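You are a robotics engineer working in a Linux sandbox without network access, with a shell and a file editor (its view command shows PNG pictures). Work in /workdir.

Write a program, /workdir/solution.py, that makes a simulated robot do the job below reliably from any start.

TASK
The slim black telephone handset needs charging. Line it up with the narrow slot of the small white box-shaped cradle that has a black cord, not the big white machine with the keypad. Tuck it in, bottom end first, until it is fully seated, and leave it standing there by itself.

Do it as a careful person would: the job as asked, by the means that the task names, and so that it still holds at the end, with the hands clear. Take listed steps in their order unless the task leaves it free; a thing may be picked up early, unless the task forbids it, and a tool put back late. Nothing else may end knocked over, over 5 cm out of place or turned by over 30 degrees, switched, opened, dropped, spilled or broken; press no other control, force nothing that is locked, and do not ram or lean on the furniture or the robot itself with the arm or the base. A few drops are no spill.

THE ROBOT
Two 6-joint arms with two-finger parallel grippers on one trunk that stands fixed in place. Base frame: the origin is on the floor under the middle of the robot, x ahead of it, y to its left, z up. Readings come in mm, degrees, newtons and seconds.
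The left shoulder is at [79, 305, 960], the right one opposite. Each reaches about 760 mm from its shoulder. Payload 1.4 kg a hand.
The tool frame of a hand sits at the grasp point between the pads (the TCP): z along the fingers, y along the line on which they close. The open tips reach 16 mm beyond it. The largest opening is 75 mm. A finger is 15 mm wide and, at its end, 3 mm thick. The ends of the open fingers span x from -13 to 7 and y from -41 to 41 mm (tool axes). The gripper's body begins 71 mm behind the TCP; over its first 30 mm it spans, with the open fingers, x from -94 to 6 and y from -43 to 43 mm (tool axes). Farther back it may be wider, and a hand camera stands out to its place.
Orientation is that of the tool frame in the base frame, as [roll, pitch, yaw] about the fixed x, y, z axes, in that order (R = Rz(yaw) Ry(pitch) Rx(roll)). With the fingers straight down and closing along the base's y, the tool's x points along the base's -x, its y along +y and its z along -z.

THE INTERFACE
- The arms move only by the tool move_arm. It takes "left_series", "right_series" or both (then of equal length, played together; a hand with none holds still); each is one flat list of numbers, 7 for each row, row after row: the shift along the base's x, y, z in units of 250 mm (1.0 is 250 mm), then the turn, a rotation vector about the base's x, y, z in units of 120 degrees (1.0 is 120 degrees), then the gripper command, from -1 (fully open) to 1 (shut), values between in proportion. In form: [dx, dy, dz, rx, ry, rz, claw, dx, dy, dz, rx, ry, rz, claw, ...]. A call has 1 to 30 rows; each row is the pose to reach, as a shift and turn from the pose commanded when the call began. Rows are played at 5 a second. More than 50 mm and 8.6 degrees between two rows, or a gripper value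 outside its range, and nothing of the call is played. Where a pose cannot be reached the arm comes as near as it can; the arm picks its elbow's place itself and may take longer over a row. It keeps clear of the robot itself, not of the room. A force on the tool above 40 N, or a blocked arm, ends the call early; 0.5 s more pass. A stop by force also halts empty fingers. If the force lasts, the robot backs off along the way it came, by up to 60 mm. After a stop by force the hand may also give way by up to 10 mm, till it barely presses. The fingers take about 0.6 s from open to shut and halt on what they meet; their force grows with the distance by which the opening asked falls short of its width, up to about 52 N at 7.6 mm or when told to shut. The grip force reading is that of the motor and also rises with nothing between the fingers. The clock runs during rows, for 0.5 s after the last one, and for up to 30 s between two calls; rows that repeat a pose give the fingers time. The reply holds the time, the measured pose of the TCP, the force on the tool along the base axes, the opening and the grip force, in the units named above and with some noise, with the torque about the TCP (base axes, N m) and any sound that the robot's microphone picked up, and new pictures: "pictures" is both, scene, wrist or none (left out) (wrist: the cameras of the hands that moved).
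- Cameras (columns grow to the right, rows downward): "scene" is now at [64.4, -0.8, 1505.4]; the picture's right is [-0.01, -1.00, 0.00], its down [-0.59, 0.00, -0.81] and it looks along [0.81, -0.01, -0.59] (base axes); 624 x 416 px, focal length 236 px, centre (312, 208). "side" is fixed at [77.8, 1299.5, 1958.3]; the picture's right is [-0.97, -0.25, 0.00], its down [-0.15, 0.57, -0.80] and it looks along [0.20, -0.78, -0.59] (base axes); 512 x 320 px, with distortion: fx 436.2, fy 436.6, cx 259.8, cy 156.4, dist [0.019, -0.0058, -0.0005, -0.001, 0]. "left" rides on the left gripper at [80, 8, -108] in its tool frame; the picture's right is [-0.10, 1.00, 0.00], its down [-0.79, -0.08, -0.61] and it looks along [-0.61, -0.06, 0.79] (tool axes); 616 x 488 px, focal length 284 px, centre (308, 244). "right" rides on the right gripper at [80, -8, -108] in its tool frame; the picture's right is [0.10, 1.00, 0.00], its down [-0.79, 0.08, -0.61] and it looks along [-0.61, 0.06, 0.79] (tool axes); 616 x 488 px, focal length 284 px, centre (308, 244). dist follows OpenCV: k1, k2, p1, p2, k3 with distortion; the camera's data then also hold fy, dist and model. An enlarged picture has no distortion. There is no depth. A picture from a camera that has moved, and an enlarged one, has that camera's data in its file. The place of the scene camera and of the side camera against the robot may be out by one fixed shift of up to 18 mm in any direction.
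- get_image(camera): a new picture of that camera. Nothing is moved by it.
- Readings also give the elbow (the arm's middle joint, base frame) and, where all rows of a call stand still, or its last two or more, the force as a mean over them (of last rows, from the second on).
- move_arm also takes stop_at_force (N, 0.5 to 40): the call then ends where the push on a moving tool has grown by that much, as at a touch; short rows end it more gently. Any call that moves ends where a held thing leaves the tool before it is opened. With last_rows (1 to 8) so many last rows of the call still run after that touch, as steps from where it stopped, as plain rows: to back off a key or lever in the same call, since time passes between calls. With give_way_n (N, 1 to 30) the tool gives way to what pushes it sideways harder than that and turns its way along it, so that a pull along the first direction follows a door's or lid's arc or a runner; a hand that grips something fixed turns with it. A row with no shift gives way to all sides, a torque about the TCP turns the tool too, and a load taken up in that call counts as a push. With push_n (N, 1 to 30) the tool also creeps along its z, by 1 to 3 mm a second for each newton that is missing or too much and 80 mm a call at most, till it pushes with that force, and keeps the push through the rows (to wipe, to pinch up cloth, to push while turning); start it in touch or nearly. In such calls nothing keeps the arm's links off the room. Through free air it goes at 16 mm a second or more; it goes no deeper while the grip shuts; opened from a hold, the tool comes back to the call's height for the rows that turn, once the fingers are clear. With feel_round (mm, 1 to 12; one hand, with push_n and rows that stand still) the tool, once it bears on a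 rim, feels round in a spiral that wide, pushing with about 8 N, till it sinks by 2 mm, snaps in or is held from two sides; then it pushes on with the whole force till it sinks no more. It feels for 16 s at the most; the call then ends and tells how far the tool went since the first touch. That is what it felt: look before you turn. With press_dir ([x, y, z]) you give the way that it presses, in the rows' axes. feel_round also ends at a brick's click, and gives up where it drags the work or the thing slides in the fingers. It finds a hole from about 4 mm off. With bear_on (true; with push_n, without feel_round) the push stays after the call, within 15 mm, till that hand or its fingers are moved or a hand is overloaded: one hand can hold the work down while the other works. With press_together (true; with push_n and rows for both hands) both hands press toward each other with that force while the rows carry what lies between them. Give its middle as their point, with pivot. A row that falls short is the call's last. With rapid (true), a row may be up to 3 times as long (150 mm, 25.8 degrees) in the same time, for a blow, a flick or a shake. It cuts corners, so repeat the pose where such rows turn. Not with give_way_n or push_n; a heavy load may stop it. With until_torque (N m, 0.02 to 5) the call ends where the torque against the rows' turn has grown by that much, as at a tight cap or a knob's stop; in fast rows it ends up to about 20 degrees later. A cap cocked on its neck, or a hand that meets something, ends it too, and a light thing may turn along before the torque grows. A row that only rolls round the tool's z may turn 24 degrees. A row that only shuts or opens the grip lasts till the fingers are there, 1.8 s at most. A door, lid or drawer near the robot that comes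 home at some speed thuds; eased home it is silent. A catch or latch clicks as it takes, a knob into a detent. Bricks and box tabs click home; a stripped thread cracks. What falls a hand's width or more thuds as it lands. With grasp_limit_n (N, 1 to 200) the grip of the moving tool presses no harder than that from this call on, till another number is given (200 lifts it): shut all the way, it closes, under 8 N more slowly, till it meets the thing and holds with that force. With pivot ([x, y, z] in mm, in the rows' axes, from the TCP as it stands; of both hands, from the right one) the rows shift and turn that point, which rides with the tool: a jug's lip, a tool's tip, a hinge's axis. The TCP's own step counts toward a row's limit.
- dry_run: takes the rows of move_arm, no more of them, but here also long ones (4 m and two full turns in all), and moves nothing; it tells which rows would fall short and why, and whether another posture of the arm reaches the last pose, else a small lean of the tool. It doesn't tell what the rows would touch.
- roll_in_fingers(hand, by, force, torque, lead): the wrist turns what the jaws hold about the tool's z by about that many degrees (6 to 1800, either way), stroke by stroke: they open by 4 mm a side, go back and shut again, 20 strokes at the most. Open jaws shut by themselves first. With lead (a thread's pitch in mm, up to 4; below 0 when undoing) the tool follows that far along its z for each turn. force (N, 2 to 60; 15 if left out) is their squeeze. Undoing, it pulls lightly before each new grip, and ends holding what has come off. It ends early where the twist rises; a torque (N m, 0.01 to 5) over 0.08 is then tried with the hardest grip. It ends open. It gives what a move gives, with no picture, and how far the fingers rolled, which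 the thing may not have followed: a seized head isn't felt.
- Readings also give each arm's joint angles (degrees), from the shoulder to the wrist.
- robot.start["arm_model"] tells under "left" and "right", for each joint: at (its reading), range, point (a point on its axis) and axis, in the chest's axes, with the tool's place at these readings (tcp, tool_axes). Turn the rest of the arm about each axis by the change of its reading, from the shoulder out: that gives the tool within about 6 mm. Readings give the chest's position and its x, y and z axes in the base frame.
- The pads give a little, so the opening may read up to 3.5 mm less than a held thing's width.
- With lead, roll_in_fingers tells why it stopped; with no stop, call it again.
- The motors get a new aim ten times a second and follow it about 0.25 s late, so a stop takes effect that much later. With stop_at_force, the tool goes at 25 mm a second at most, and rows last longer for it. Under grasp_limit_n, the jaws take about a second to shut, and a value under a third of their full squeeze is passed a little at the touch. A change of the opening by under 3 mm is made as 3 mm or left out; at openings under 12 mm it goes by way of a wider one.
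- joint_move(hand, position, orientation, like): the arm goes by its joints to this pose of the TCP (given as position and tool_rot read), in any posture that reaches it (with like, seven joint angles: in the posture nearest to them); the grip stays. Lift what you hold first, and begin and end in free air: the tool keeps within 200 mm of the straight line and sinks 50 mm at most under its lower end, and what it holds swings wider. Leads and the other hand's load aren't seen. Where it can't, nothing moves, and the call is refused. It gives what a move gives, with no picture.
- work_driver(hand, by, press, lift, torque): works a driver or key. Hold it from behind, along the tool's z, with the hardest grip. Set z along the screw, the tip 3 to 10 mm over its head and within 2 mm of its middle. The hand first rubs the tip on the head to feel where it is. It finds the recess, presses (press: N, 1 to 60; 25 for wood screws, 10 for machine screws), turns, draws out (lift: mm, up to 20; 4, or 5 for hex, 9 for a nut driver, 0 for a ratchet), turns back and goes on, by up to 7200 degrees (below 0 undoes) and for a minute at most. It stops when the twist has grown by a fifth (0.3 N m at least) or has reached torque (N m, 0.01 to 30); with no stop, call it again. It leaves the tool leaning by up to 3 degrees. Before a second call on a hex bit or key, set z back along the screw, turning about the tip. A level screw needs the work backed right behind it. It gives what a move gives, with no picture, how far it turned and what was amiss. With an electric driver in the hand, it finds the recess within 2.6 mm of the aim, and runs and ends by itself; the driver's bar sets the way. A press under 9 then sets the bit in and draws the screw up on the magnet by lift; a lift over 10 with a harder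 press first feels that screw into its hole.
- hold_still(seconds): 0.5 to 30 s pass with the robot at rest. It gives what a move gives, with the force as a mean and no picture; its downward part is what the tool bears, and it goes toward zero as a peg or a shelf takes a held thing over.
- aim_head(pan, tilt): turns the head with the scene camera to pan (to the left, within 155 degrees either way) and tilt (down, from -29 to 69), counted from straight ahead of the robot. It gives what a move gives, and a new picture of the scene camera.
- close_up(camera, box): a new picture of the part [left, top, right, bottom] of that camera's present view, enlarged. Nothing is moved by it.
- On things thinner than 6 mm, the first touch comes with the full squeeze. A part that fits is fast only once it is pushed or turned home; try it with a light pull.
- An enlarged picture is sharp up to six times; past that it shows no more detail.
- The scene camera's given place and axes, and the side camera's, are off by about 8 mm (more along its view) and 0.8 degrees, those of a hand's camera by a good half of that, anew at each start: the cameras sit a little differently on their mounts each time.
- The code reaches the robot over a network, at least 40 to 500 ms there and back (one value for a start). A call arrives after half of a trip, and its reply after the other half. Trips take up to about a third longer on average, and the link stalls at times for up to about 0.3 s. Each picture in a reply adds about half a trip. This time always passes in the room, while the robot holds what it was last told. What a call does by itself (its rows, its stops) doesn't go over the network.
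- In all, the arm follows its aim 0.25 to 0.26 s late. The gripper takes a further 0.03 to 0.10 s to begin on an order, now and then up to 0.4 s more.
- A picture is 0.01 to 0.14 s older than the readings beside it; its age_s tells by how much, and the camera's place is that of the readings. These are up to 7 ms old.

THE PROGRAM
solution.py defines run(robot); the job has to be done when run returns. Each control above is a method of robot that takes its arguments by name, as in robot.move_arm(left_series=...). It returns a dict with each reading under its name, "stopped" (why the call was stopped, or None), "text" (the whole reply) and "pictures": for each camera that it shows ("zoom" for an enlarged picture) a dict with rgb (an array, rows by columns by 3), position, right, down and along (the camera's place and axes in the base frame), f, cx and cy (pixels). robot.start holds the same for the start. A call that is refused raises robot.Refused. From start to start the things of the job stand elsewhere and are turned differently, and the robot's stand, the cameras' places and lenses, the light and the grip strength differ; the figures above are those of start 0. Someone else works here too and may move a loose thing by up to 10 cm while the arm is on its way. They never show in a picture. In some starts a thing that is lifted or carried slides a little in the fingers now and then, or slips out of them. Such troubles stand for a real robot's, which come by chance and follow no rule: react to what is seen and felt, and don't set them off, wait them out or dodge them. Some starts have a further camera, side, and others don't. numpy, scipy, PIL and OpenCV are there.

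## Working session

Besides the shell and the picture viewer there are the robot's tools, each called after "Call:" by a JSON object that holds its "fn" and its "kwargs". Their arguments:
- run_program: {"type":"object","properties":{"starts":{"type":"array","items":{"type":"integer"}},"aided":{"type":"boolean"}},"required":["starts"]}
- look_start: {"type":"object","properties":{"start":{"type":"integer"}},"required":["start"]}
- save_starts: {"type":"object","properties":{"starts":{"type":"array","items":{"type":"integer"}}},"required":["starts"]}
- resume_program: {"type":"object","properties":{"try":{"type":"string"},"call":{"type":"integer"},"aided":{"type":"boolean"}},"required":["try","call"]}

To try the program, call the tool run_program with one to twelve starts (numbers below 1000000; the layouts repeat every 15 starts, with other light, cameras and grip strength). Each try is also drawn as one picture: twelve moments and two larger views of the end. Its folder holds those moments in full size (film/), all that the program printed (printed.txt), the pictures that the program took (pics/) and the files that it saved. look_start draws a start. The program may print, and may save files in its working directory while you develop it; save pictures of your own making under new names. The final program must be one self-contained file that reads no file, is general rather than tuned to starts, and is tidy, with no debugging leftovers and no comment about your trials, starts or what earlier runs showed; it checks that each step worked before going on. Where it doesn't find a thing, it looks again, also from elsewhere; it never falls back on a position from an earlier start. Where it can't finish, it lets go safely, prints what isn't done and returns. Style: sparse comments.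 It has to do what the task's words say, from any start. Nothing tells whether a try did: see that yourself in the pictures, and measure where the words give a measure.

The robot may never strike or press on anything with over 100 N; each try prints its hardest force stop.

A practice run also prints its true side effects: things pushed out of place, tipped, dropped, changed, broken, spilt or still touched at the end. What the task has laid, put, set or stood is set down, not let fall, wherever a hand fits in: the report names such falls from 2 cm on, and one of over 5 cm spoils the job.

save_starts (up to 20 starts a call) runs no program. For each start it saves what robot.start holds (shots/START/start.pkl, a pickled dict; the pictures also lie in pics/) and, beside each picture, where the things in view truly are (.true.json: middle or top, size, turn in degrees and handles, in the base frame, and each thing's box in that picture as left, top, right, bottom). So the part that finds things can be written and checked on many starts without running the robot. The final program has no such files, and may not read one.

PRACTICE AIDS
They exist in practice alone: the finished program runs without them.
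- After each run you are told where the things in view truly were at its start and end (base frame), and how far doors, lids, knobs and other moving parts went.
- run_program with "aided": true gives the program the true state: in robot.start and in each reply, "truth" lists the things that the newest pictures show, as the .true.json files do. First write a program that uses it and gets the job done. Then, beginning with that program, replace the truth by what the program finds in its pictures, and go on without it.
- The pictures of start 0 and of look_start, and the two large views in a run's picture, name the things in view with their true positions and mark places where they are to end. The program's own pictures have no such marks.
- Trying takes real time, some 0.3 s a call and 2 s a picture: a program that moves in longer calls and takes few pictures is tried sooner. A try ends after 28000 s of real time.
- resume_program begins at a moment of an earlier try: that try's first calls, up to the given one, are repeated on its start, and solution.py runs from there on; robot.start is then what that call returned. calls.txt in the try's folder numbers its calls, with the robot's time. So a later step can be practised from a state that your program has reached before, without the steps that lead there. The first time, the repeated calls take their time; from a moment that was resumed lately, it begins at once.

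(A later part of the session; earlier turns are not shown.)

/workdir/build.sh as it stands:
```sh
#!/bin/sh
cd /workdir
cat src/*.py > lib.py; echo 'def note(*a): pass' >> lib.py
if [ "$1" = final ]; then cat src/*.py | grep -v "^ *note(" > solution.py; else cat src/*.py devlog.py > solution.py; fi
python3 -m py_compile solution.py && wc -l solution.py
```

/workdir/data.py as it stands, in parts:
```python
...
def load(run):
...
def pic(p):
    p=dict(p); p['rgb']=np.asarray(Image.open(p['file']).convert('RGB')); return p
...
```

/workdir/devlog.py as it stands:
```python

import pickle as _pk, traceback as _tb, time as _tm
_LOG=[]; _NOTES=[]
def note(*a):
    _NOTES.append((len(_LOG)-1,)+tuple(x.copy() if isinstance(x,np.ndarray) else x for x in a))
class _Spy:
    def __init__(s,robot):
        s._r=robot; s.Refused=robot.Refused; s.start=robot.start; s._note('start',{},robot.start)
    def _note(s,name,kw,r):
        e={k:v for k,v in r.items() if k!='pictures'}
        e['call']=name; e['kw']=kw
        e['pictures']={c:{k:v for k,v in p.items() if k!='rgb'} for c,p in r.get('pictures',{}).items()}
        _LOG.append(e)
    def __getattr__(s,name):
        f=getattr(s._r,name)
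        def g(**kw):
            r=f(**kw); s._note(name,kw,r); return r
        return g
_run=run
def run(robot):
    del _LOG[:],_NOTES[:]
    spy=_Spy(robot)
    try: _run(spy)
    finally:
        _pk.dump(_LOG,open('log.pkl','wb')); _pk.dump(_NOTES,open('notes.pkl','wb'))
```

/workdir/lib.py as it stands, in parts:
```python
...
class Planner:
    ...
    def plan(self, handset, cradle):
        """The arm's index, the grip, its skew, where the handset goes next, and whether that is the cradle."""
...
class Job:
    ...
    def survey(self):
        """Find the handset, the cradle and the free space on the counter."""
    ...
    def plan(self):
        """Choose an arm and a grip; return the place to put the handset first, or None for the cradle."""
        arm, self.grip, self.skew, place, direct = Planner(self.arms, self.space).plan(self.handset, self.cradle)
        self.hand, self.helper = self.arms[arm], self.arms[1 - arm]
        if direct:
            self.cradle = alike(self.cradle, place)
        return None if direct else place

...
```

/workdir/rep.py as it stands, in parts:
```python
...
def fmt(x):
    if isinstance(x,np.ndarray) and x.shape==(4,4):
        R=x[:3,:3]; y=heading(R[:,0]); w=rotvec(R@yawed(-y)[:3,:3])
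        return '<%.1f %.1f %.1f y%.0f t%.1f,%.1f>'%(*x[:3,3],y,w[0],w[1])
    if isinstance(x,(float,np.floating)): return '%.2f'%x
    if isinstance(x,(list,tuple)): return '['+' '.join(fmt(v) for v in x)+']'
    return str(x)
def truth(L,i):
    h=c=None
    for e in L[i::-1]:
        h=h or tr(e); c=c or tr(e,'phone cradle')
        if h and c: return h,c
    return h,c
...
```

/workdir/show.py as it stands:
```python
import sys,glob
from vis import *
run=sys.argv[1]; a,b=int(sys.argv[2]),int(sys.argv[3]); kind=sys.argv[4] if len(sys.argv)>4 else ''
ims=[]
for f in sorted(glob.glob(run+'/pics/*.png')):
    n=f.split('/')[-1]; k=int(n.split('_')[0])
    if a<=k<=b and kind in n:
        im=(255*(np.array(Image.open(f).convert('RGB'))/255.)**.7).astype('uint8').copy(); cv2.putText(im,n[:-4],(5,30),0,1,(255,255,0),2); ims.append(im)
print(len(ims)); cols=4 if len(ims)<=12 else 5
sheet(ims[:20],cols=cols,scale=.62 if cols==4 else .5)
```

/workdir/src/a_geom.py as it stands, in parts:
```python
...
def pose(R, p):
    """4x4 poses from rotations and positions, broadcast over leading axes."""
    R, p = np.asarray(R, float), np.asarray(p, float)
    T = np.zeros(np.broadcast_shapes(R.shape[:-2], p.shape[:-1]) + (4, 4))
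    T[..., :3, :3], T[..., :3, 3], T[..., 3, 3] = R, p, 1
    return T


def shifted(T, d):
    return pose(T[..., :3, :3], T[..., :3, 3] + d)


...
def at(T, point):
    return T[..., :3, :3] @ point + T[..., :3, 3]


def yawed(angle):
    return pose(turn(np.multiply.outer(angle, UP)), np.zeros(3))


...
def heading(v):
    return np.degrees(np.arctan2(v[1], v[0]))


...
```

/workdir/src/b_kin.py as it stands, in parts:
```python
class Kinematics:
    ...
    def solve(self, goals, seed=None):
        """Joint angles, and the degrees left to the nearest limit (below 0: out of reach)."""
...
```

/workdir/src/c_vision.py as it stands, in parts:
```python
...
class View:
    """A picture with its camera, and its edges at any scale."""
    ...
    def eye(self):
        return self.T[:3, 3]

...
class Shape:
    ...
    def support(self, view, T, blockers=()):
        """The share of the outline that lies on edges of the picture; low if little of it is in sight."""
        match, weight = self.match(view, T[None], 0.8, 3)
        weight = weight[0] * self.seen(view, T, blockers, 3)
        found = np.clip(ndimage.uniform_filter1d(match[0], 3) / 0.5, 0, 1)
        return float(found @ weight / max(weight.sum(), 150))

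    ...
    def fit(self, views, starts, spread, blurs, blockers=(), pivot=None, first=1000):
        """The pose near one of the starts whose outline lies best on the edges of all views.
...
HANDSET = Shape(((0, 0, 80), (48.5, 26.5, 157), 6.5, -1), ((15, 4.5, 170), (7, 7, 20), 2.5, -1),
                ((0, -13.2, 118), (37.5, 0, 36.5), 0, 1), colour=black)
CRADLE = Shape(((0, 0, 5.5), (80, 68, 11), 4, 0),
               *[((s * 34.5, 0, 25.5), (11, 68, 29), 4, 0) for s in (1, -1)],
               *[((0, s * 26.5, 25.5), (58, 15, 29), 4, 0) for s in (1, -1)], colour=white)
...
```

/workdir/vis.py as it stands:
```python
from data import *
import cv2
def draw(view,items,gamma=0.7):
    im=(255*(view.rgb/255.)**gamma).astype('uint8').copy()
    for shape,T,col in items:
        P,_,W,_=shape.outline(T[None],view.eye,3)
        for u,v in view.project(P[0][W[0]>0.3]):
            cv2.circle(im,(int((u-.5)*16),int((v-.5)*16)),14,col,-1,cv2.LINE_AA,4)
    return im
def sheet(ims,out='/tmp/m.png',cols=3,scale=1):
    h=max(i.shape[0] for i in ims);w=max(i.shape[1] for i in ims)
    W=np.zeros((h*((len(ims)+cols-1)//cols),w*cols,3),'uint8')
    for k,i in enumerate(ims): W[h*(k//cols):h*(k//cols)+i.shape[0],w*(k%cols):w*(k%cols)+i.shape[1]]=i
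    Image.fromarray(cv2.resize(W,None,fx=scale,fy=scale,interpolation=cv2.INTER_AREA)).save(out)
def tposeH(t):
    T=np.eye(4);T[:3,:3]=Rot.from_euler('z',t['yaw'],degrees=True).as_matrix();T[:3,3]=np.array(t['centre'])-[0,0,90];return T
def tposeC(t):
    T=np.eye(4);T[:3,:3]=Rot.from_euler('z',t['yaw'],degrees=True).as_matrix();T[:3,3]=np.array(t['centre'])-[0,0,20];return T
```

View /tmp/m.png

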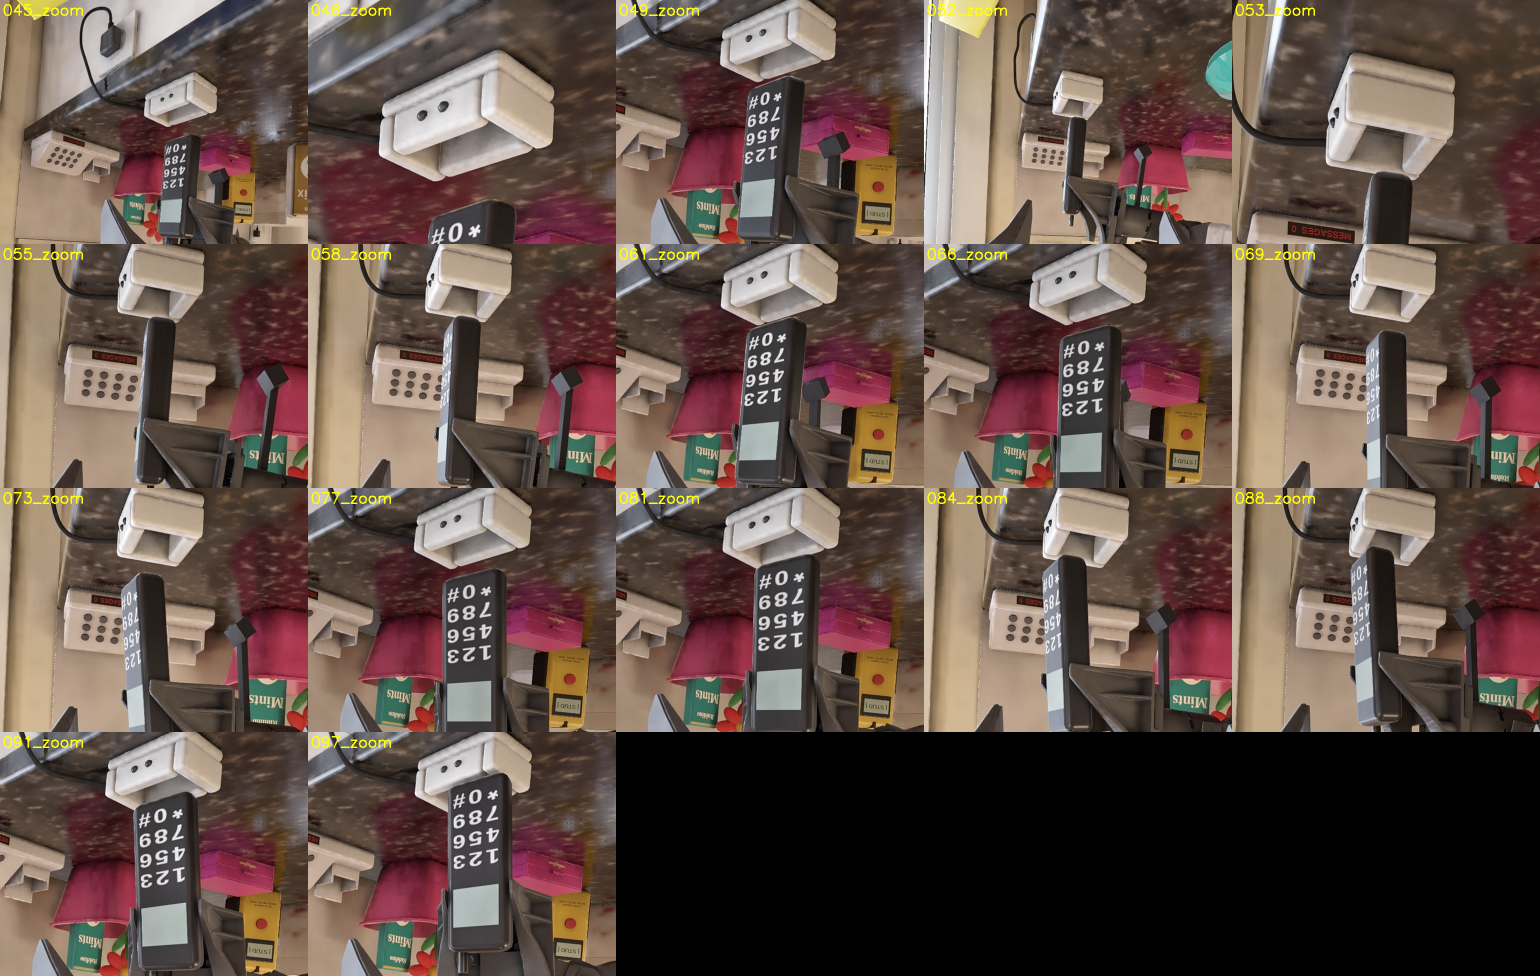

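```bash
cd /workdir && ./build.sh
```

```text
1090 solution.py
```

Call:
{"fn": "run_program", "kwargs": {"starts": [311,302], "aided": true}}

```text
start 311: the program ran to its end; ended at 195 s after 112 calls; force stops 0; side effects: none; picture: runs/023_start311/film.png
truly, at the start (base frame, mm): telephone handset middle [593.0, 154.0, 1005.0], turned 135.0 degrees; phone cradle slot top [550.0, -110.0, 926.0], turned 90.0 degrees; phone cradle middle [550.0, -110.0, 935.0], turned 0.0 degrees; amber tumbler middle [385.0, 280.0, 965.0], turned -2.0 degrees; tissue box middle [480.0, 500.0, 1005.0], turned -88.0 degrees; phone cradle cord middle [655.0, -184.0, 839.0]; trail mix pouch middle [480.0, 310.0, 1000.0], turned -35.0 degrees; dog treat bag middle [630.0, -290.0, 615.0], turned -20.0 degrees; cork coaster middle [385.0, 780.0, 919.0], turned 9.0 degrees; recipe box lid middle [509.0, 740.0, 984.0], turned to -0.0 degrees (shut 0.0, open 105.0); recipe box middle [510.0, 740.0, 943.0], turned -90.0 degrees; candy dish cover middle [390.0, 100.0, 945.0], turned -2.0 degrees
truly, at the end (base frame, mm): telephone handset middle [553.0, -107.0, 1017.0], turned 0.0 degrees; phone cradle slot top [550.0, -110.0, 926.0], turned 90.0 degrees; trail mix pouch middle [480.0, 310.0, 1000.0], turned -35.0 degrees; amber tumbler middle [385.0, 280.0, 965.0], turned -2.0 degrees; tissue box middle [480.0, 500.0, 1005.0], turned -88.0 degrees; candy dish cover middle [390.0, 100.0, 945.0], turned -2.0 degrees; glasses case lid middle [650.0, 270.0, 952.0], turned to -0.0 degrees (shut 0.0, open 105.0); stud finder middle [690.0, 470.0, 1000.0], turned -60.0 degrees; glasses case middle [650.0, 270.0, 926.0], turned -80.0 degrees; phone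 cradle middle [550.0, -110.0, 935.0], turned 0.0 degrees
truly, parts that move: recipe box lid turns from 0 (shut) to 105 (open) degrees: -0 at the start, -0 to -0 on the way, -0 at the end; card index box lid turns from 0 (shut) to 105 (open) degrees: -0 at the start, -0 to -0 on the way, -0 at the end; glasses case lid turns from 0 (shut) to 105 (open) degrees: -0 at the start, -0 to -0 on the way, -0 at the end; blind vane turns from -15 (shut) to 60 (open) degrees: 0 at the start, 0 to 0 on the way, 0 at the end
The handset stands in its cradle.

start 302: the program ran to its end; ended at 142 s after 73 calls; force stops 0; side effects: none; picture: runs/023_start302/film.png
truly, at the start (base frame, mm): telephone handset middle [621.0, 118.0, 1005.0], turned -22.0 degrees; phone cradle slot top [550.0, -60.0, 926.0], turned 90.0 degrees; amber tumbler middle [385.0, 330.0, 965.0], turned -2.0 degrees; trail mix pouch middle [480.0, 360.0, 1000.0], turned -35.0 degrees; tissue box middle [480.0, 550.0, 1005.0], turned -88.0 degrees; phone cradle middle [550.0, -60.0, 935.0], turned 0.0 degrees; phone cradle cord middle [655.0, -134.0, 839.0]; phone cradle plug middle [650.0, -112.0, 800.0], turned 0.0 degrees; candy dish cover middle [390.0, 150.0, 945.0], turned -2.0 degrees; dog treat bag middle [630.0, -240.0, 615.0], turned -20.0 degrees; cork coaster middle [385.0, 830.0, 919.0], turned 9.0 degrees; recipe box lid middle [509.0, 790.0, 984.0], turned to -0.0 degrees (shut 0.0, open 105.0); glasses case lid middle [650.0, 320.0, 952.0], turned to -0.0 degrees (shut 0.0, open 105.0); recipe box middle [510.0, 790.0, 943.0], turned -90.0 degrees; glasses case middle [650.0, 320.0, 926.0], turned -80.0 degrees
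truly, at the end (base frame, mm): telephone handset middle [554.0, -57.0, 1017.0], turned 0.0 degrees; phone cradle slot top [550.0, -60.0, 926.0], turned 90.0 degrees; trail mix pouch middle [480.0, 360.0, 1000.0], turned -35.0 degrees; amber tumbler middle [385.0, 330.0, 965.0], turned -2.0 degrees; tissue box middle [480.0, 550.0, 1005.0], turned -88.0 degrees; candy dish cover middle [390.0, 150.0, 945.0], turned -2.0 degrees; glasses case lid middle [650.0, 320.0, 952.0], turned to -0.0 degrees (shut 0.0, open 105.0); glasses case middle [650.0, 320.0, 926.0], turned -80.0 degrees; stud finder middle [690.0, 520.0, 1000.0], turned -60.0 degrees
truly, parts that move: recipe box lid turns from 0 (shut) to 105 (open) degrees: -0 at the start, -0 to -0 on the way, -0 at the end; glasses case lid turns from 0 (shut) to 105 (open) degrees: -0 at the start, -0 to -0 on the way, -0 at the end; blind vane turns from -15 (shut) to 60 (open) degrees: 0 at the start, 0 to 0 on the way, 0 at the end; blind vane turns from -15 (shut) to 60 (open) degrees: 0 at the start, 0 to 0 on the way, 0 at the end; blind vane turns from -15 (shut) to 60 (open) degrees: 0 at the start, 0 to 0 on the way, 0 at the end; blind vane turns from -15 (shut) to 60 (open) degrees: 0 at the start, 0 to 0 on the way, 0 at the end
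The handset stands in its cradle.
```

```bash
cd /workdir && cat runs/022_start311/pics/020_left.json | head -c 900; echo; cat data.py | head -40; cat t30.py; python3 rep.py runs/023_start311 | grep -E "plan|survey" | cut -c1-220
```

```text
{"position": [389.5, 32.7, 1022.5], "right": [-0.577, 0.8122, 0.0863], "down": [-0.3926, -0.3684, 0.8426], "along": [0.7163, 0.4523, 0.5315], "f": 284.1, "cx": 308.0, "cy": 244.0, "age_s": 0.03}
import pickle,glob,os,re,numpy as np
from PIL import Image
from scipy.spatial.transform import Rotation as Rot
def load(run):
    log=pickle.load(open(f'{run}/log.pkl','rb'))
    files={}
    for f in sorted(glob.glob(f'{run}/pics/*.png')):
        m=re.match(r'(\d+)_(\w+)\.png',os.path.basename(f))
        files.setdefault(m.group(2),[]).append(f)
    for e in log:
        for c,p in e['pictures'].items():
            p['file']=files[c].pop(0) if files.get(c) else None
    return log
def pic(p):
    p=dict(p); p['rgb']=np.asarray(Image.open(p['file']).convert('RGB')); return p
def tr(e,n='telephone handset'):
    for t in e.get('truth',[]):
        if t['name']==n: return t
def pose(e,side): return np.array(e[side+'_position']),Rot.from_euler('xyz',e[side+'_tool_rot'],degrees=True).as_matrix()
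from t24 import *
def rerelief(r):
    L=load('runs/'+r); N=pickle.load(open('runs/'+r+'/notes.pkl','rb'))
    n=[n for n in N if n[1]=='survey'][0]; i=n[0]; lv=[m for m in N if m[1]=='locate' and not m[3] and m[0]<i][-1][4][2,3]
    a,b=[View(pic(L[k]['pictures']['zoom'])) for k in (i-2,i)]
    return L,n,relief(a,b,lv,[(HANDSET,shifted(n[2],(lv-COUNTER)*UP),15)])
if __name__=='__main__':
    ims=[]
    for r in sys.argv[1:]:
        L,n,P=rerelief(r); im=top(P,Space(P),L[0]['truth']); cv2.putText(im,r,(5,20),0,.6,(255,255,255),2); ims.append(im)
    sheet(ims,cols=3,scale=.95)
14 survey <582.5 166.0 915.0 y137 t0.0,0.0> <543.8 -95.2 915.0 y0 t0.0,0.0>  TRUE H[593.0, 154.0, 1005.0] y135.0 C[550.0, -110.0, 935.0] y0.0
14 plan 0 <545.0 25.0 915.0 y30 t0.0,0.0> 90.00 [ 0.6  0.7 -0.3] -10 7.69 0.17 13.95 50.33 
54 survey <542.0 36.6 915.0 y33 t0.0,0.0> <543.7 -95.1 915.0 y0 t0.0,0.0>  TRUE H[550.0, 22.0, 1005.0] y33.0 C[550.0, -110.0, 935.0] y0.0
54 plan 1 <543.7 -95.1 927.0 y0 t0.0,0.0> 90.00 [ 0.8  0.5 -0.3] 0 0.00 0.50 0.00 13.95 
```

```bash
cd /workdir && cat > t45.py <<'E'
from rep import *
import json,glob
def P(run,n):
    p=json.load(open(f'runs/{run}/pics/{n}.json')); p['rgb']=np.asarray(Image.open(f'runs/{run}/pics/{n}.png').convert('RGB')); return p
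class Fake:
    def __init__(s,run,start):
        s.run=run; s.start=start; s.names=[f.split('/')[-1][:-4] for f in sorted(glob.glob(f'runs/{run}/pics/*.png'))][4:]
    def nxt(s,kind):
        while kind not in s.names[0]: s.names.pop(0)
        n=s.names.pop(0); return {'pictures':{kind:P(s.run,n)}}
    def aim_head(s,**k): return s.nxt('scene')
    def close_up(s,**k): return s.nxt('zoom')
    def get_image(s,camera): return s.nxt(camera)
if __name__=='__main__':
    lib.note=lambda *a: print('   ',' '.join(fmt(x) for x in a)) if a[0]!='relief' else None
    L=load('runs/023_start311'); R=Fake('022_start311',L[0]); job=Job(R)
    for a in job.arms: a.parked=True; a.job.state.update({k:v for k,v in L[5].items() if k.startswith(('left','right'))})
    job.survey(); print(job.plan())
    mount=inv(pose(Rotation.from_euler('xyz',L[0]['left_tool_rot'],degrees=True).as_matrix(),L[0]['left_position']))@View(pic(L[0]['pictures']['left'])).T
    for f in sorted(glob.glob('runs/022_start311/pics/*_left.json'))[1:10]:
        n=f.split('/')[-1][:-5]; T=View(P('022_start311',n)).T@inv(mount); print(n,T[:3,3],T[:3,2]*10,job.arms[0].kinematics.solve(T))
E
python3 t45.py
```

```text
    locate scene True <583.4 166.5 906.2 y136 t-0.5,1.2> 0.91 1.00
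    locate scene False <543.3 -95.1 906.5 y0 t0.8,-0.0> 0.95 0.97
    survey <583.1 166.4 915.0 y136 t0.0,0.0> <543.3 -95.1 915.0 y0 t0.0,0.0>
    plan 0 <543.3 -95.1 927.0 y0 t0.0,0.0> 106.27 [ 0.7  0.7 -0.1] -10 15.50 7.95 0.00 54.44
None
020_left [ 487.3   95.1 1091.4] [ 8.1  5.8 -1. ] (array([ 45.3,  19.2,  89. ,  13.8, 169.6,  32.2]), array(3.4))
023_left [ 557.3  118.6 1056.4] [ 8.1  5.8 -1.1] (array([ 36.9,  27.7,  87.9,  -6. , 161.7,  18.2]), array(11.3))
026_left [ 593.2  148.8 1030.8] [ 8.1  5.8 -1.1] (array([ 31.3,  31.7,  88.9, -15.3, 156.3,  14.1]), array(16.7))
029_left [ 599.1  154.9 1023.1] [ 8.   5.9 -1.1] (array([ 30.4,  32.8,  89.2, -17.1, 155.7,  13.6]), array(17.3))
035_left [ 600.9  153.5 1107.7] [ 8.1  5.8 -0.9] (array([ 30.5,  29.9,  74.9,  -1.5, 155.8,  12.5]), array(17.2))
041_left [ 544.5  -96.2 1104.8] [ 0.  -9.9 -1.1] (array([ 26. ,  49.1,  42.8,  12.3,  27. , -12.7]), array(20.))
137_left [ 518.8 -106.7 1123.4] [-2.9 -9.6 -0.2] (array([26.2, 61.1, 22. , 12.5,  9.5, -8.8]), array(0.))
141_left [ 601.7  155.4 1120.9] [10.   0.6 -0.7] (array([ 22.2,  14.4,  96.9, -16.7, 115.6,   1.9]), array(57.4))
169_left [ 495.   140.3 1126.4] [ 8.8  2.5 -4. ] (array([ 32.7,   7.5,  84.3,  31.7, 133.3,  24.6]), array(39.7))
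```

```bash
cd /workdir && cat > t46.py <<'E'
from t45 import *
run='022_start311'; C0=shifted(yawed(0),(550,-110,915))
def cv(n):
    v=View(P(run,n+'_zoom'))
    T=C0
    T=max((CRADLE.fit([v],[shifted(C0,d) for d in [(0,0,0),(0,20,0),(0,-20,0),(20,0,0),(-20,0,0),(0,0,20),(0,0,-20)]],(25,12,3,5),(3,1.6,.8,.5)),),key=lambda T:0)
    s=CRADLE.support(v,T); v.T=inv(T)@v.T; return v,T,s
ims=[]
for a,b in [('049','055'),('058','061'),('066','069'),('073','077'),('081','084'),('088','091')]:
    (va,Ta,sa),(vb,Tb,sb)=cv(a),cv(b)
    st=[shifted(yawed(y),(x,yy,z)) for y in (0,-15) for x,yy in((0,0),(-15,-15)) for z in (60,75)]
    T=HANDSET.fit([va,vb],st,(15,12,4,6),(3,1.5,.7),[(CRADLE,np.eye(4),0)],first=2000)
    print(a,b,fmt(Ta),'%.2f'%sa,fmt(Tb),'%.2f'%sb,'H',fmt(T),[round(HANDSET.support(v,T),2) for v in (va,vb)])
E
python3 t46.py
```

```text
049 055 <548.7 -93.4 918.6 y1 t1.0,0.6> 0.96 <553.0 -107.1 899.5 y1 t-1.8,1.8> 0.95 H <0.5 4.7 60.4 y12 t1.9,0.0> [0.87, 0.88]
058 061 <552.6 -107.2 899.6 y1 t-1.6,1.8> 0.95 <549.4 -92.3 917.4 y1 t1.2,0.7> 0.97 H <-5.1 -4.4 63.5 y-1 t0.1,0.0> [0.91, 0.95]
066 069 <548.3 -93.9 918.4 y1 t0.9,0.7> 0.97 <552.7 -107.8 899.0 y1 t-2.0,1.9> 0.94 H <-4.2 2.4 72.4 y14 t-3.3,-0.3> [0.75, 0.87]
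073 077 <553.1 -107.9 898.8 y0 t-1.8,1.7> 0.94 <548.6 -93.8 917.9 y1 t0.9,0.7> 0.97 H <-11.4 -9.0 77.2 y18 t-6.1,-2.3> [0.89, 0.77]
081 084 <548.6 -93.8 917.8 y1 t0.8,0.7> 0.93 <552.6 -106.9 899.3 y1 t-1.8,1.9> 0.90 H <-24.7 -24.6 68.4 y-11 t-4.7,-1.0> [0.99, 0.92]
088 091 <552.9 -107.1 899.0 y1 t-1.8,1.8> 0.89 <548.8 -93.6 918.1 y1 t1.1,0.6> 0.87 H <-19.0 -22.9 60.7 y-11 t-4.8,-4.1> [0.94, 0.95]
```

```bash
cd /workdir && python3 show.py runs/022_start311 137 200 && cp /tmp/m.png /tmp/m1.png && python3 show.py runs/022_start302 36 100 zoom; python3 - <<'E'
from rep import *
import glob
for r in sorted(glob.glob('runs/01[789]_*')+glob.glob('runs/02[013]_*')):
    L=load(r); N=pickle.load(open(r+'/notes.pkl','rb')); out=[]
    st=[n for n in N if n[1]=='stations']
    if not st: continue
    for n in N:
        if n[1]=='measure':
            h,c=truth(L,n[0]); w=lambda a:(a+90)%180-90
            out.append('%d/%.0f/%.0f'%(w(h['yaw']-c['yaw']),w(heading(n[2][:3,0])),w(heading(n[3][:3,0]))))
    print(r[5:],st[-1][2][0],st[-1][3][0],' '.join(out))
E
```

```text
17
11
017_start103 110.0 155.0 -1/-1/-0 0/1/-0 0/-1/0
017_start107 120.0 155.0 0/-0/0 0/-0/0 1/1/0
017_start202 110.0 150.0 -2/-2/-0 0/-0/-0 1/-0/-0
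017_start203 120.0 155.0 -2/-1/0 -1/-1/-0 0/1/0
017_start206 125.0 150.0 1/-1/-0 2/4/-0 -2/-0/-0 -2/-2/0
017_start208 110.0 150.0 -1/-3/0 2/1/-0 1/-1/-0
017_start45 110.0 155.0 1/1/0 -1/-0/-0 1/-0/-0
017_start71 120.0 155.0 2/2/0 -1/1/-0 -1/-0/-0
018_start103 105.0 150.0 -1/-0/0 -1/-0/-1 0/-1/-0
018_start202 105.0 150.0 0/-0/-0 0/-0/0 1/-1/-0
018_start203 115.0 155.0 -2/-1/0 0/1/0 0/0/0 -1/1/-0
018_start35 115.0 150.0 1/2/-0 0/-0/0 0/-1/0
018_start45 110.0 155.0 0/1/0 -1/-0/-0 -1/-2/-0
018_start51 105.0 150.0 1/0/0 1/-0/-0 1/-0/0
018_start52 110.0 155.0 0/0/-0 1/0/-0 0/-1/-0
018_start67 110.0 155.0 3/2/-0 1/-1/-0 1/-1/-0
018_start71 120.0 155.0 2/3/-0 -1/0/-0 -1/-0/0
019_start108 105.0 150.0 0/1/-0 0/-2/0
019_start202 105.0 150.0 3/2/-0 0/-0/-0 0/-1/0
019_start206 110.0 155.0 -2/-2/-0 0/-1/0
019_start45 110.0 155.0 0/0/-0 0/1/0 -1/-2/0
019_start52 110.0 155.0 2/0/-0 1/0/-0 0/-0/-0
019_start56 110.0 155.0 0/0/-0 -1/-2/0
019_start67 110.0 150.0 1/1/0 0/-1/-0 1/-1/-0
019_start71 110.0 155.0 0/-1/0 0/1/0 -1/-2/-0
020_start100 110.0 155.0 0/-1/-0 1/-1/-0
020_start103 105.0 150.0 -1/-0/0 0/0/0 0/-1/-0
020_start104 110.0 150.0 -1/-0/-0 0/-1/0
020_start109 110.0 155.0 -2/-1/-0 -1/0/-0 0/-2/-0
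020_start111 105.0 150.0 2/2/0 -1/-0/-0 -1/-1/-0 -1/-1/0
020_start45 115.0 150.0 0/2/-0 -2/1/0 -3/-4/-0
021_start100 110.0 150.0 -1/-2/-0 2/1/0 1/-1/-0
021_start102 110.0 155.0 0/-1/-0 1/0/0 1/-0/-0 0/-1/-0
021_start107 115.0 155.0 0/0/0 -1/-1/-0 0/1/0
023_start302 115.0 155.0 -1/-1/0 0/-0/-0 0/1/0
023_start311 110.0 155.0 -1/-1/-0 0/0/0 0/0/0
```

View /tmp/m1.png

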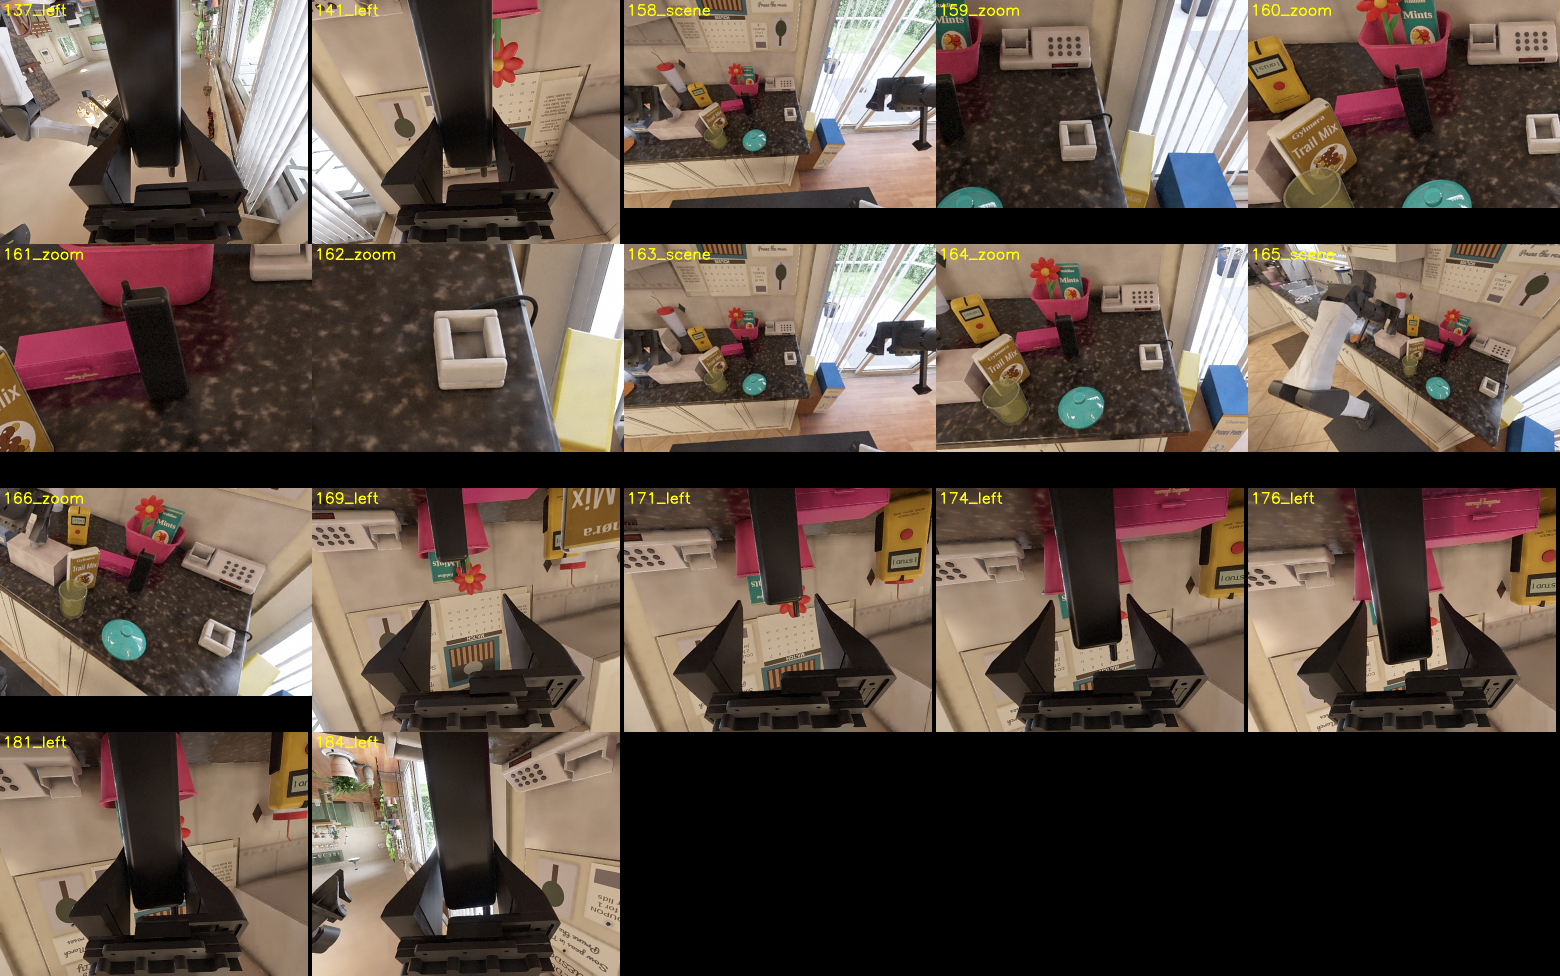

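View /tmp/m.png

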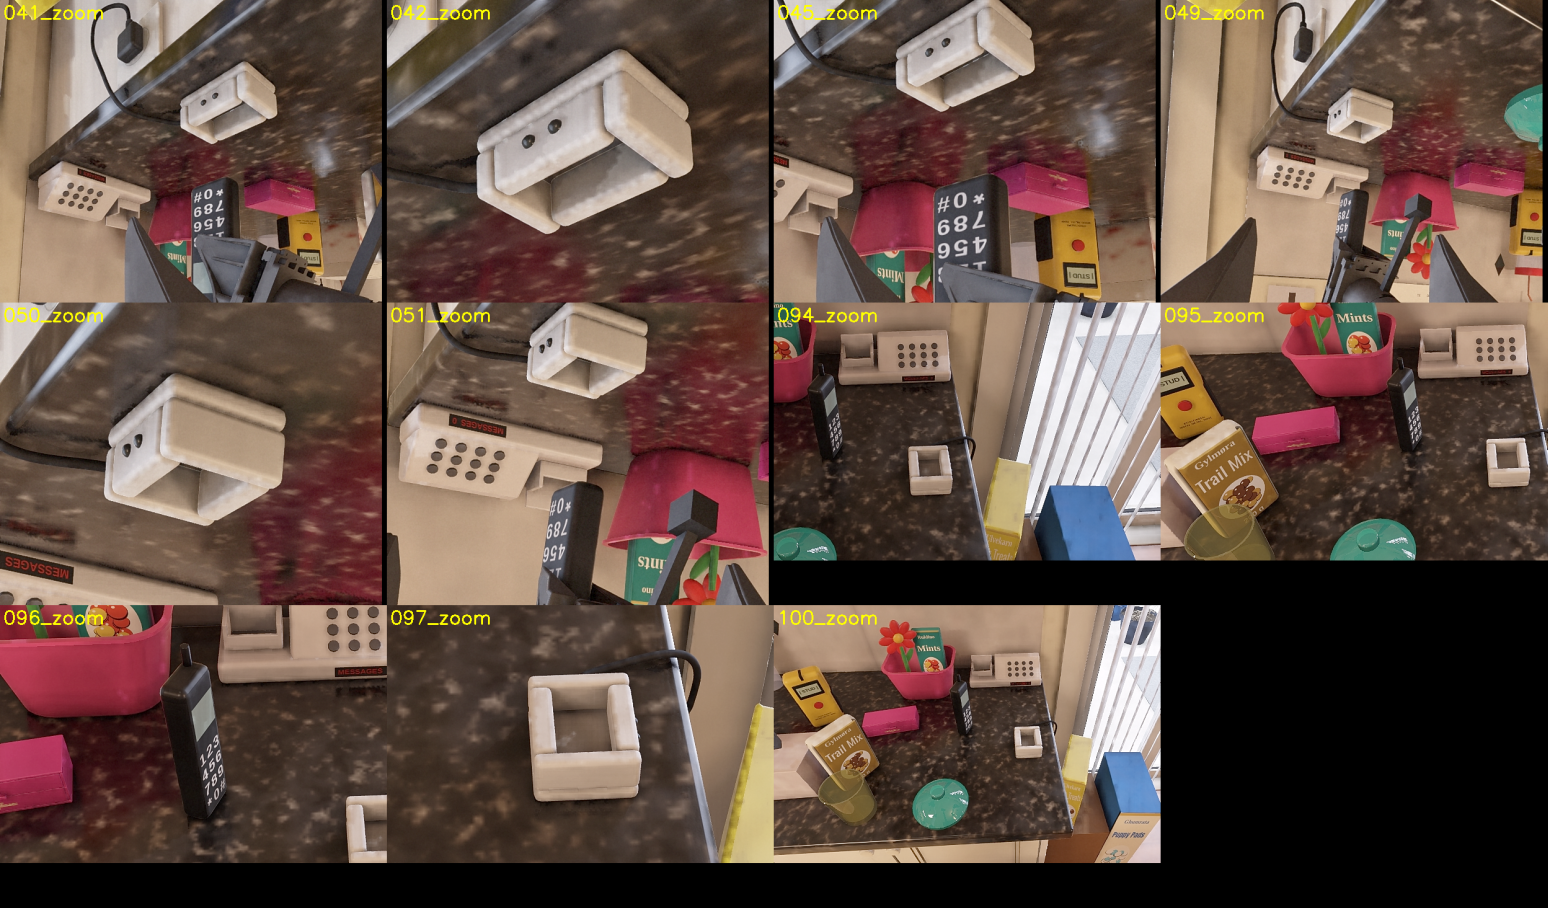

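```bash
cd /workdir && sed -n 150,185p runs/022_start311/calls.txt | tr '\n' ';'; python3 show.py runs/022_start311 184 232; python3 - <<'E'
from rep import *
import glob
for r in sorted(glob.glob('runs/01[589]_*')+glob.glob('runs/02[13]_*')):
    L=load(r); N=pickle.load(open(r+'/notes.pkl','rb')); out=[]
    for k,n in enumerate(N):
        if n[1]=='rough':
            h,c=truth(L,n[0]); C=tposeC(c); rel=at(inv(C),np.array(h['centre']))-[0,0,90]
            est=inv(n[2])@n[3]; e=at(est,[0,0,90])-[0,0,90]
            if n[2][:3,0]@C[:3,0]<0: e=e*[-1,-1,1]
            print(r[5:],'true',rel,'rough err',e-rel,'sup %.2f'%n[4],'helper cradle err',n[2][:3,3]-C[:3,3])
E
```

```text
150 295.8 s move_arm;151 297.7 s move_arm;152 297.8 s get_image;153 305.9 s move_arm;154 306.0 s get_image;155 310.3 s move_arm;156 311.5 s move_arm;157 312.8 s move_arm;158 314.0 s move_arm;159 315.2 s move_arm;160 316.4 s move_arm;161 317.6 s move_arm;162 318.8 s move_arm;163 320.6 s move_arm;164 321.8 s move_arm;165 324.0 s move_arm;166 326.2 s move_arm;167 327.6 s move_arm;168 328.8 s move_arm;169 332.1 s move_arm;170 333.6 s aim_head;171 333.8 s close_up;172 334.0 s close_up;173 338.9 s close_up;174 340.1 s close_up;175 341.1 s close_up;176 345.1 s close_up;177 347.2 s aim_head;178 347.4 s close_up;179 349.0 s aim_head;180 349.2 s close_up;181 353.6 s move_arm;182 355.6 s move_arm;183 355.7 s get_image;184 359.5 s move_arm;185 360.7 s move_arm;18
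015_start100 true [11. -3. 88.] rough err [ 1.3 -2.7  1.1] sup 0.93 helper cradle err [ 16.6 -19.4  39.5]
015_start101 true [-2.  4. 96.] rough err [ 5.6 12.1 -4.3] sup 0.73 helper cradle err [-3.6  6.   1.9]
015_start102 true [-33. -13.  84.] rough err [ 1.4 -7.6 -2.1] sup 0.71 helper cradle err [-7.6  0.  -0.7]
015_start103 true [-12. -17.  78.] rough err [  4.9 -14.6  -1.8] sup 0.78 helper cradle err [  9.6 -11.6  -0.5]
015_start105 true [ -2. -11.  86.] rough err [  4.  -14.7  -3.2] sup 0.65 helper cradle err [10.4 -2.5  8.5]
015_start106 true [-1.4  8.5 86. ] rough err [ 2.8 -1.2 -0.4] sup 0.77 helper cradle err [-8.6 -2.4  7.5]
015_start107 true [ 7. 13. 82.] rough err [0.6 2.3 0.9] sup 0.82 helper cradle err [  4.  -15.4  -1. ]
015_start108 true [ -3. -19.  81.] rough err [ 0.9 -9.  -0.9] sup 0.72 helper cradle err [-4.7 -8.8 -4.4]
015_start109 true [ 5. -4. 89.] rough err [ 0.2 -7.  -0. ] sup 0.72 helper cradle err [-1.4  0.7 -2.8]
015_start110 true [12. -7. 85.] rough err [ 2.4 -5.7  0.2] sup 0.74 helper cradle err [-2.7 -6.1  6.1]
015_start111 true [-7.  9. 82.] rough err [-2.2  1.7  0.7] sup 0.87 helper cradle err [ 6.8 -4.2 10.7]
018_start103 true [  2. -15. 108.] rough err [ 1.2 -4.5  1.7] sup 0.79 helper cradle err [  7.8 -16.    4.3]
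018_start202 true [ 3. -7. 80.] rough err [ 0.8 -6.8  0.6] sup 0.91 helper cradle err [ 6.4 -8.7  4.2]
018_start203 true [13.  7. 89.] rough err [ 3.3  7.3 -0.7] sup 0.60 helper cradle err [ 6.1  6.5 12.1]
018_start35 true [29.  2. 85.] rough err [ 0.6 -4.4  0.8] sup 0.67 helper cradle err [-0.2 -7.5  4. ]
018_start45 true [  0.   4. 107.] rough err [-3.4  6.7  1.5] sup 0.57 helper cradle err [16.9 -8.3 18.9]
018_start51 true [-9. -3. 52.] rough err [  1.9 -10.3  -1.5] sup 0.85 helper cradle err [-0.3 -8.9 14.8]
018_start52 true [27.  5. 88.] rough err [ 2.5 -5.9 -1.1] sup 0.83 helper cradle err [ 8.3 -6.1  3.3]
018_start67 true [-11.   3. 101.] rough err [ 2.2 -8.7 -1.4] sup 0.89 helper cradle err [ 7.5 -6.4 13.5]
018_start71 true [ 0. 10. 80.] rough err [-1.3 -0.1 -0.7] sup 0.87 helper cradle err [-4.1 13.1 -1. ]
019_start108 true [ -2. -18.  98.] rough err [-0.3 -2.5  0.4] sup 0.71 helper cradle err [-4.9 -9.2 -4.6]
019_start202 true [ 3. -1. 89.] rough err [-0.3 -4.5  0.8] sup 0.90 helper cradle err [ 6.5 -8.9  3.9]
019_start206 true [ -6. -16.  97.] rough err [-2.5  5.   2.2] sup 0.65 helper cradle err [ -3.6 -12.3  13. ]
019_start45 true [-9.  6. 90.] rough err [  4.2 -13.3  -1.9] sup 0.67 helper cradle err [16.5 -8.2 18.6]
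019_start52 true [20.  8. 91.] rough err [ 4.2 -8.9 -0.1] sup 0.84 helper cradle err [ 8.7 -5.   3.7]
019_start56 true [-18.   9.  97.] rough err [-0.7 -0.1  1.1] sup 0.58 helper cradle err [ -5.6 -12.6  22.1]
019_start67 true [ 6.  1. 81.] rough err [  6.6 -16.2  -2.9] sup 0.92 helper cradle err [ 8.5 -5.2  9.9]
019_start71 true [-9. 15. 91.] rough err [  3.6 -11.4  -1.8] sup 0.70 helper cradle err [-11.3 -11.3  13. ]
021_start100 true [ 7. -4. 99.] rough err [ 2.1 -9.5  0.4] sup 0.59 helper cradle err [ 18.8 -17.2  41. ]
021_start102 true [-10. -15. 129.] rough err [ 0.1 -4.8 -0.6] sup 0.75 helper cradle err [-8.4  0.1 -1.8]
021_start107 true [ 6. 15. 88.] rough err [-0.4 -0.3  0.8] sup 0.75 helper cradle err [  4.4 -15.4  -1.3]
023_start302 true [14.  2. 85.] rough err [1.8 2.7 0.5] sup 0.75 helper cradle err [12.3 -5.  -3. ]
023_start311 true [-27.  20. 102.] rough err [-1.7  2.8 -0.3] sup 0.85 helper cradle err [ -8.2 -13.4  15.5]
```

View /tmp/m.png

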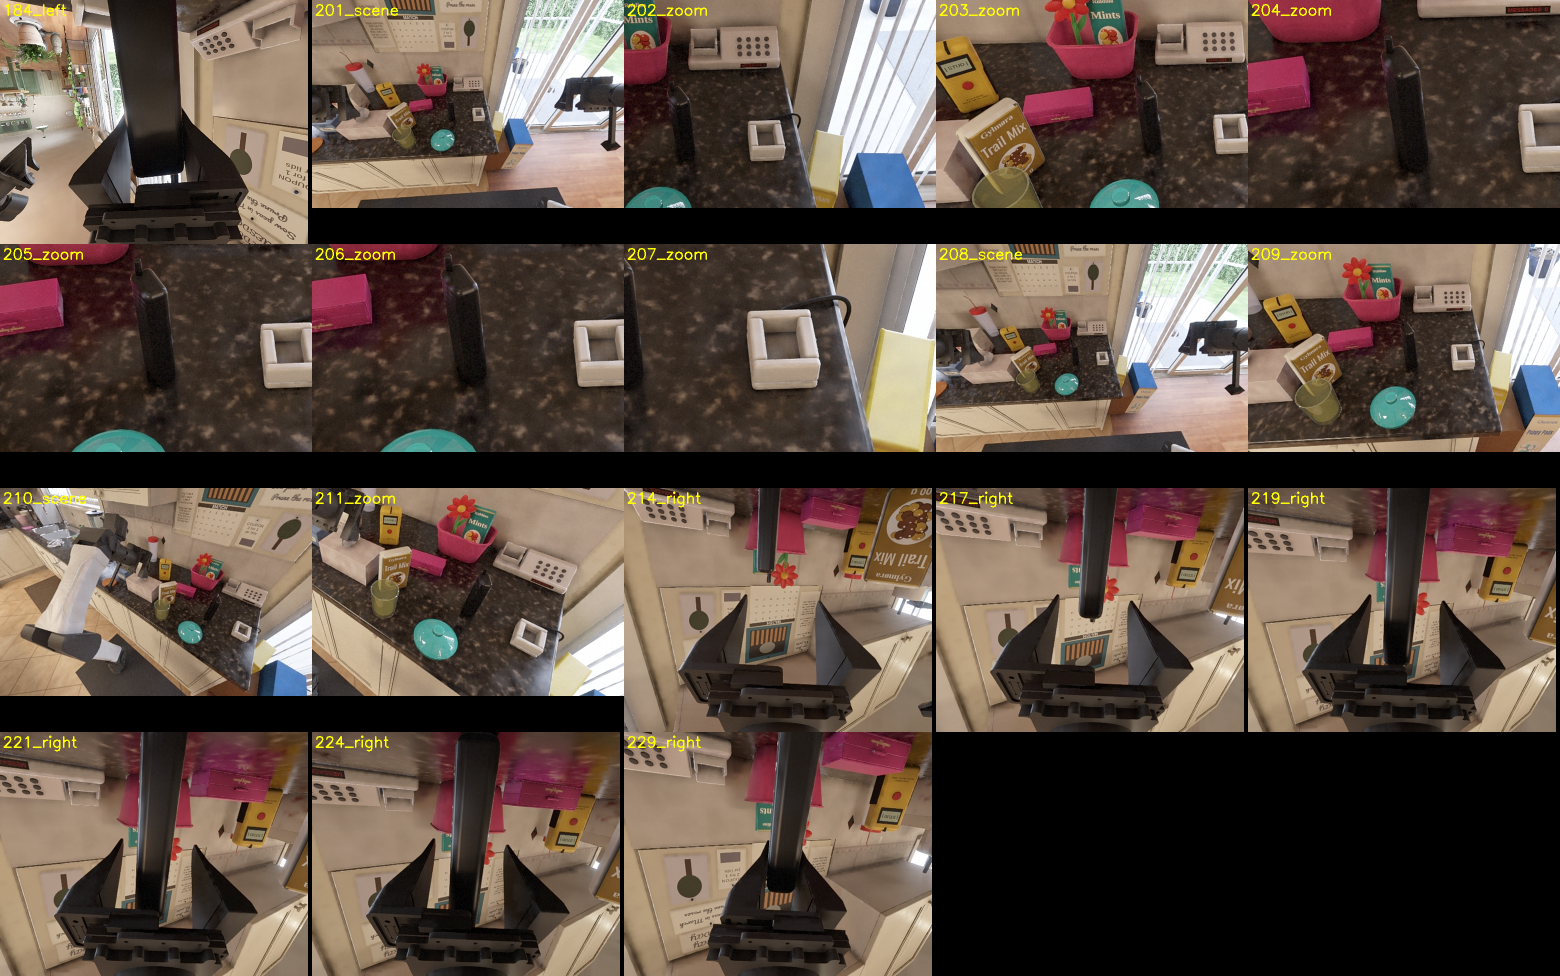

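```bash
cd /workdir && sed -n 186,215p runs/022_start311/calls.txt | tr '\n' ';'; ls runs/022_start311/pics | grep png | awk -F_ '$1>=214 && $1<=262' | tr '\n' ' '; python3 show.py runs/022_start311 224 262; cat t21.py t35.py
```

```text
186 360.8 s get_image;187 364.2 s move_arm;188 364.4 s get_image;189 367.3 s move_arm;190 367.4 s get_image;191 370.4 s move_arm;192 370.5 s get_image;193 377.6 s move_arm;194 379.3 s move_arm;195 380.6 s move_arm;196 382.2 s move_arm;197 382.3 s get_image;198 385.4 s move_arm;199 386.6 s move_arm;200 388.4 s move_arm;201 390.8 s move_arm;202 392.8 s move_arm;203 395.0 s move_arm;204 396.4 s move_arm;205 400.1 s move_arm;206 401.6 s aim_head;207 401.8 s close_up;208 402.0 s close_up;209 407.0 s close_up;210 408.5 s close_up;211 409.5 s close_up;212 414.4 s close_up;213 419.1 s close_up;214 420.5 s close_up;215 421.6 s close_up;214_right.png 217_right.png 219_right.png 221_right.png 224_right.png 229_right.png 239_scene.png 240_zoom.png 241_zoom.png 242_zoom.png 243_zoom.png 244_zoom.png 245_zoom.png 246_zoom.png 247_zoom.png 248_zoom.png 249_scene.png 250_zoom.png 251_zoom.png 252_zoom.png 253_zoom.png 254_zoom.png 255_zoom.png 256_zoom.png 257_zoom.png 258_zoom.png 261_right.png 262_zoom.png 24
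from rep import *
import os
for run in sorted([r for r in glob.glob('runs/0*_start*') if r[5:8]>=sys.argv[1]]):
    if not os.path.exists(run+'/log.pkl'): continue
    L=load(run); out=[]; ref=None
    for i,e in enumerate(L):
        if e['call']!='move_arm' or 'truth' not in e: continue
        k=[k for k in e['kw'] if 'series' in k][0]; side=k.split('_')[0]; r=np.reshape(e['kw'][k],(-1,7)); h=tr(e)
        if r[-1,6]<0.9 or not h: continue
        p=np.array(e[side+'_position']); d=p[2]-h['centre'][2]
        if not r[:,:6].any(): ref=d; last=0; z0=p[2]; out.append(f'| {i} grasp'); continue
        if ref is None: continue
        if e[side+'_grip_width']<10: out.append(f'{i}:OUT(up{p[2]-z0:.0f})'); ref=None; continue
        if abs(d-ref-last)>7: last=d-ref; out.append(f'{i}:{last:.0f}(up{p[2]-z0:.0f})')
    print(run[5:],' '.join(out))
from rep import *
import os
for run in sorted([r for r in glob.glob('runs/0*_start*') if r[5:8]>=sys.argv[1]]):
    if not os.path.exists(run+'/log.pkl'): continue
    L=load(run)
    for i,e in enumerate(L):
        if e['call']=='move_arm' and 'left the tool' in str(e['stopped']):
            side='left' if 'left hand' in e['stopped'] else 'right'; p,R=dpose(e,side); f=unit(np.cross(R[:,1],UP))
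            b4=[x for x in L[:i] if side+'_grip_width' in x][-1]
            s=f"{run[5:]} {i} {side[0]} dip{np.degrees(-np.arcsin(R[2,2])):.0f} roll{np.degrees(np.arcsin(R[2,1])):.1f} w{b4[side+'_grip_width']} F{b4[side+'_grasp_force']} {e['stopped'][8:17]}"
            if 'truth' in e:
                a=truth(L,i-1)[0]; 
                for k in (i,min(i+4,len(L)-1)):
                    b=tr(L[k])
                    if b: d=np.subtract(b['centre'],a['centre']); s+=f" | fwd{d@f:.0f} side{d@R[:,1]:.0f} z{b['centre'][2]:.0f} yaw{b['yaw']-a['yaw']:.0f} tilt{b['tilt']}"
                s+=f" from z{a['centre'][2]} t{a['tilt']}"
            print(s)
```

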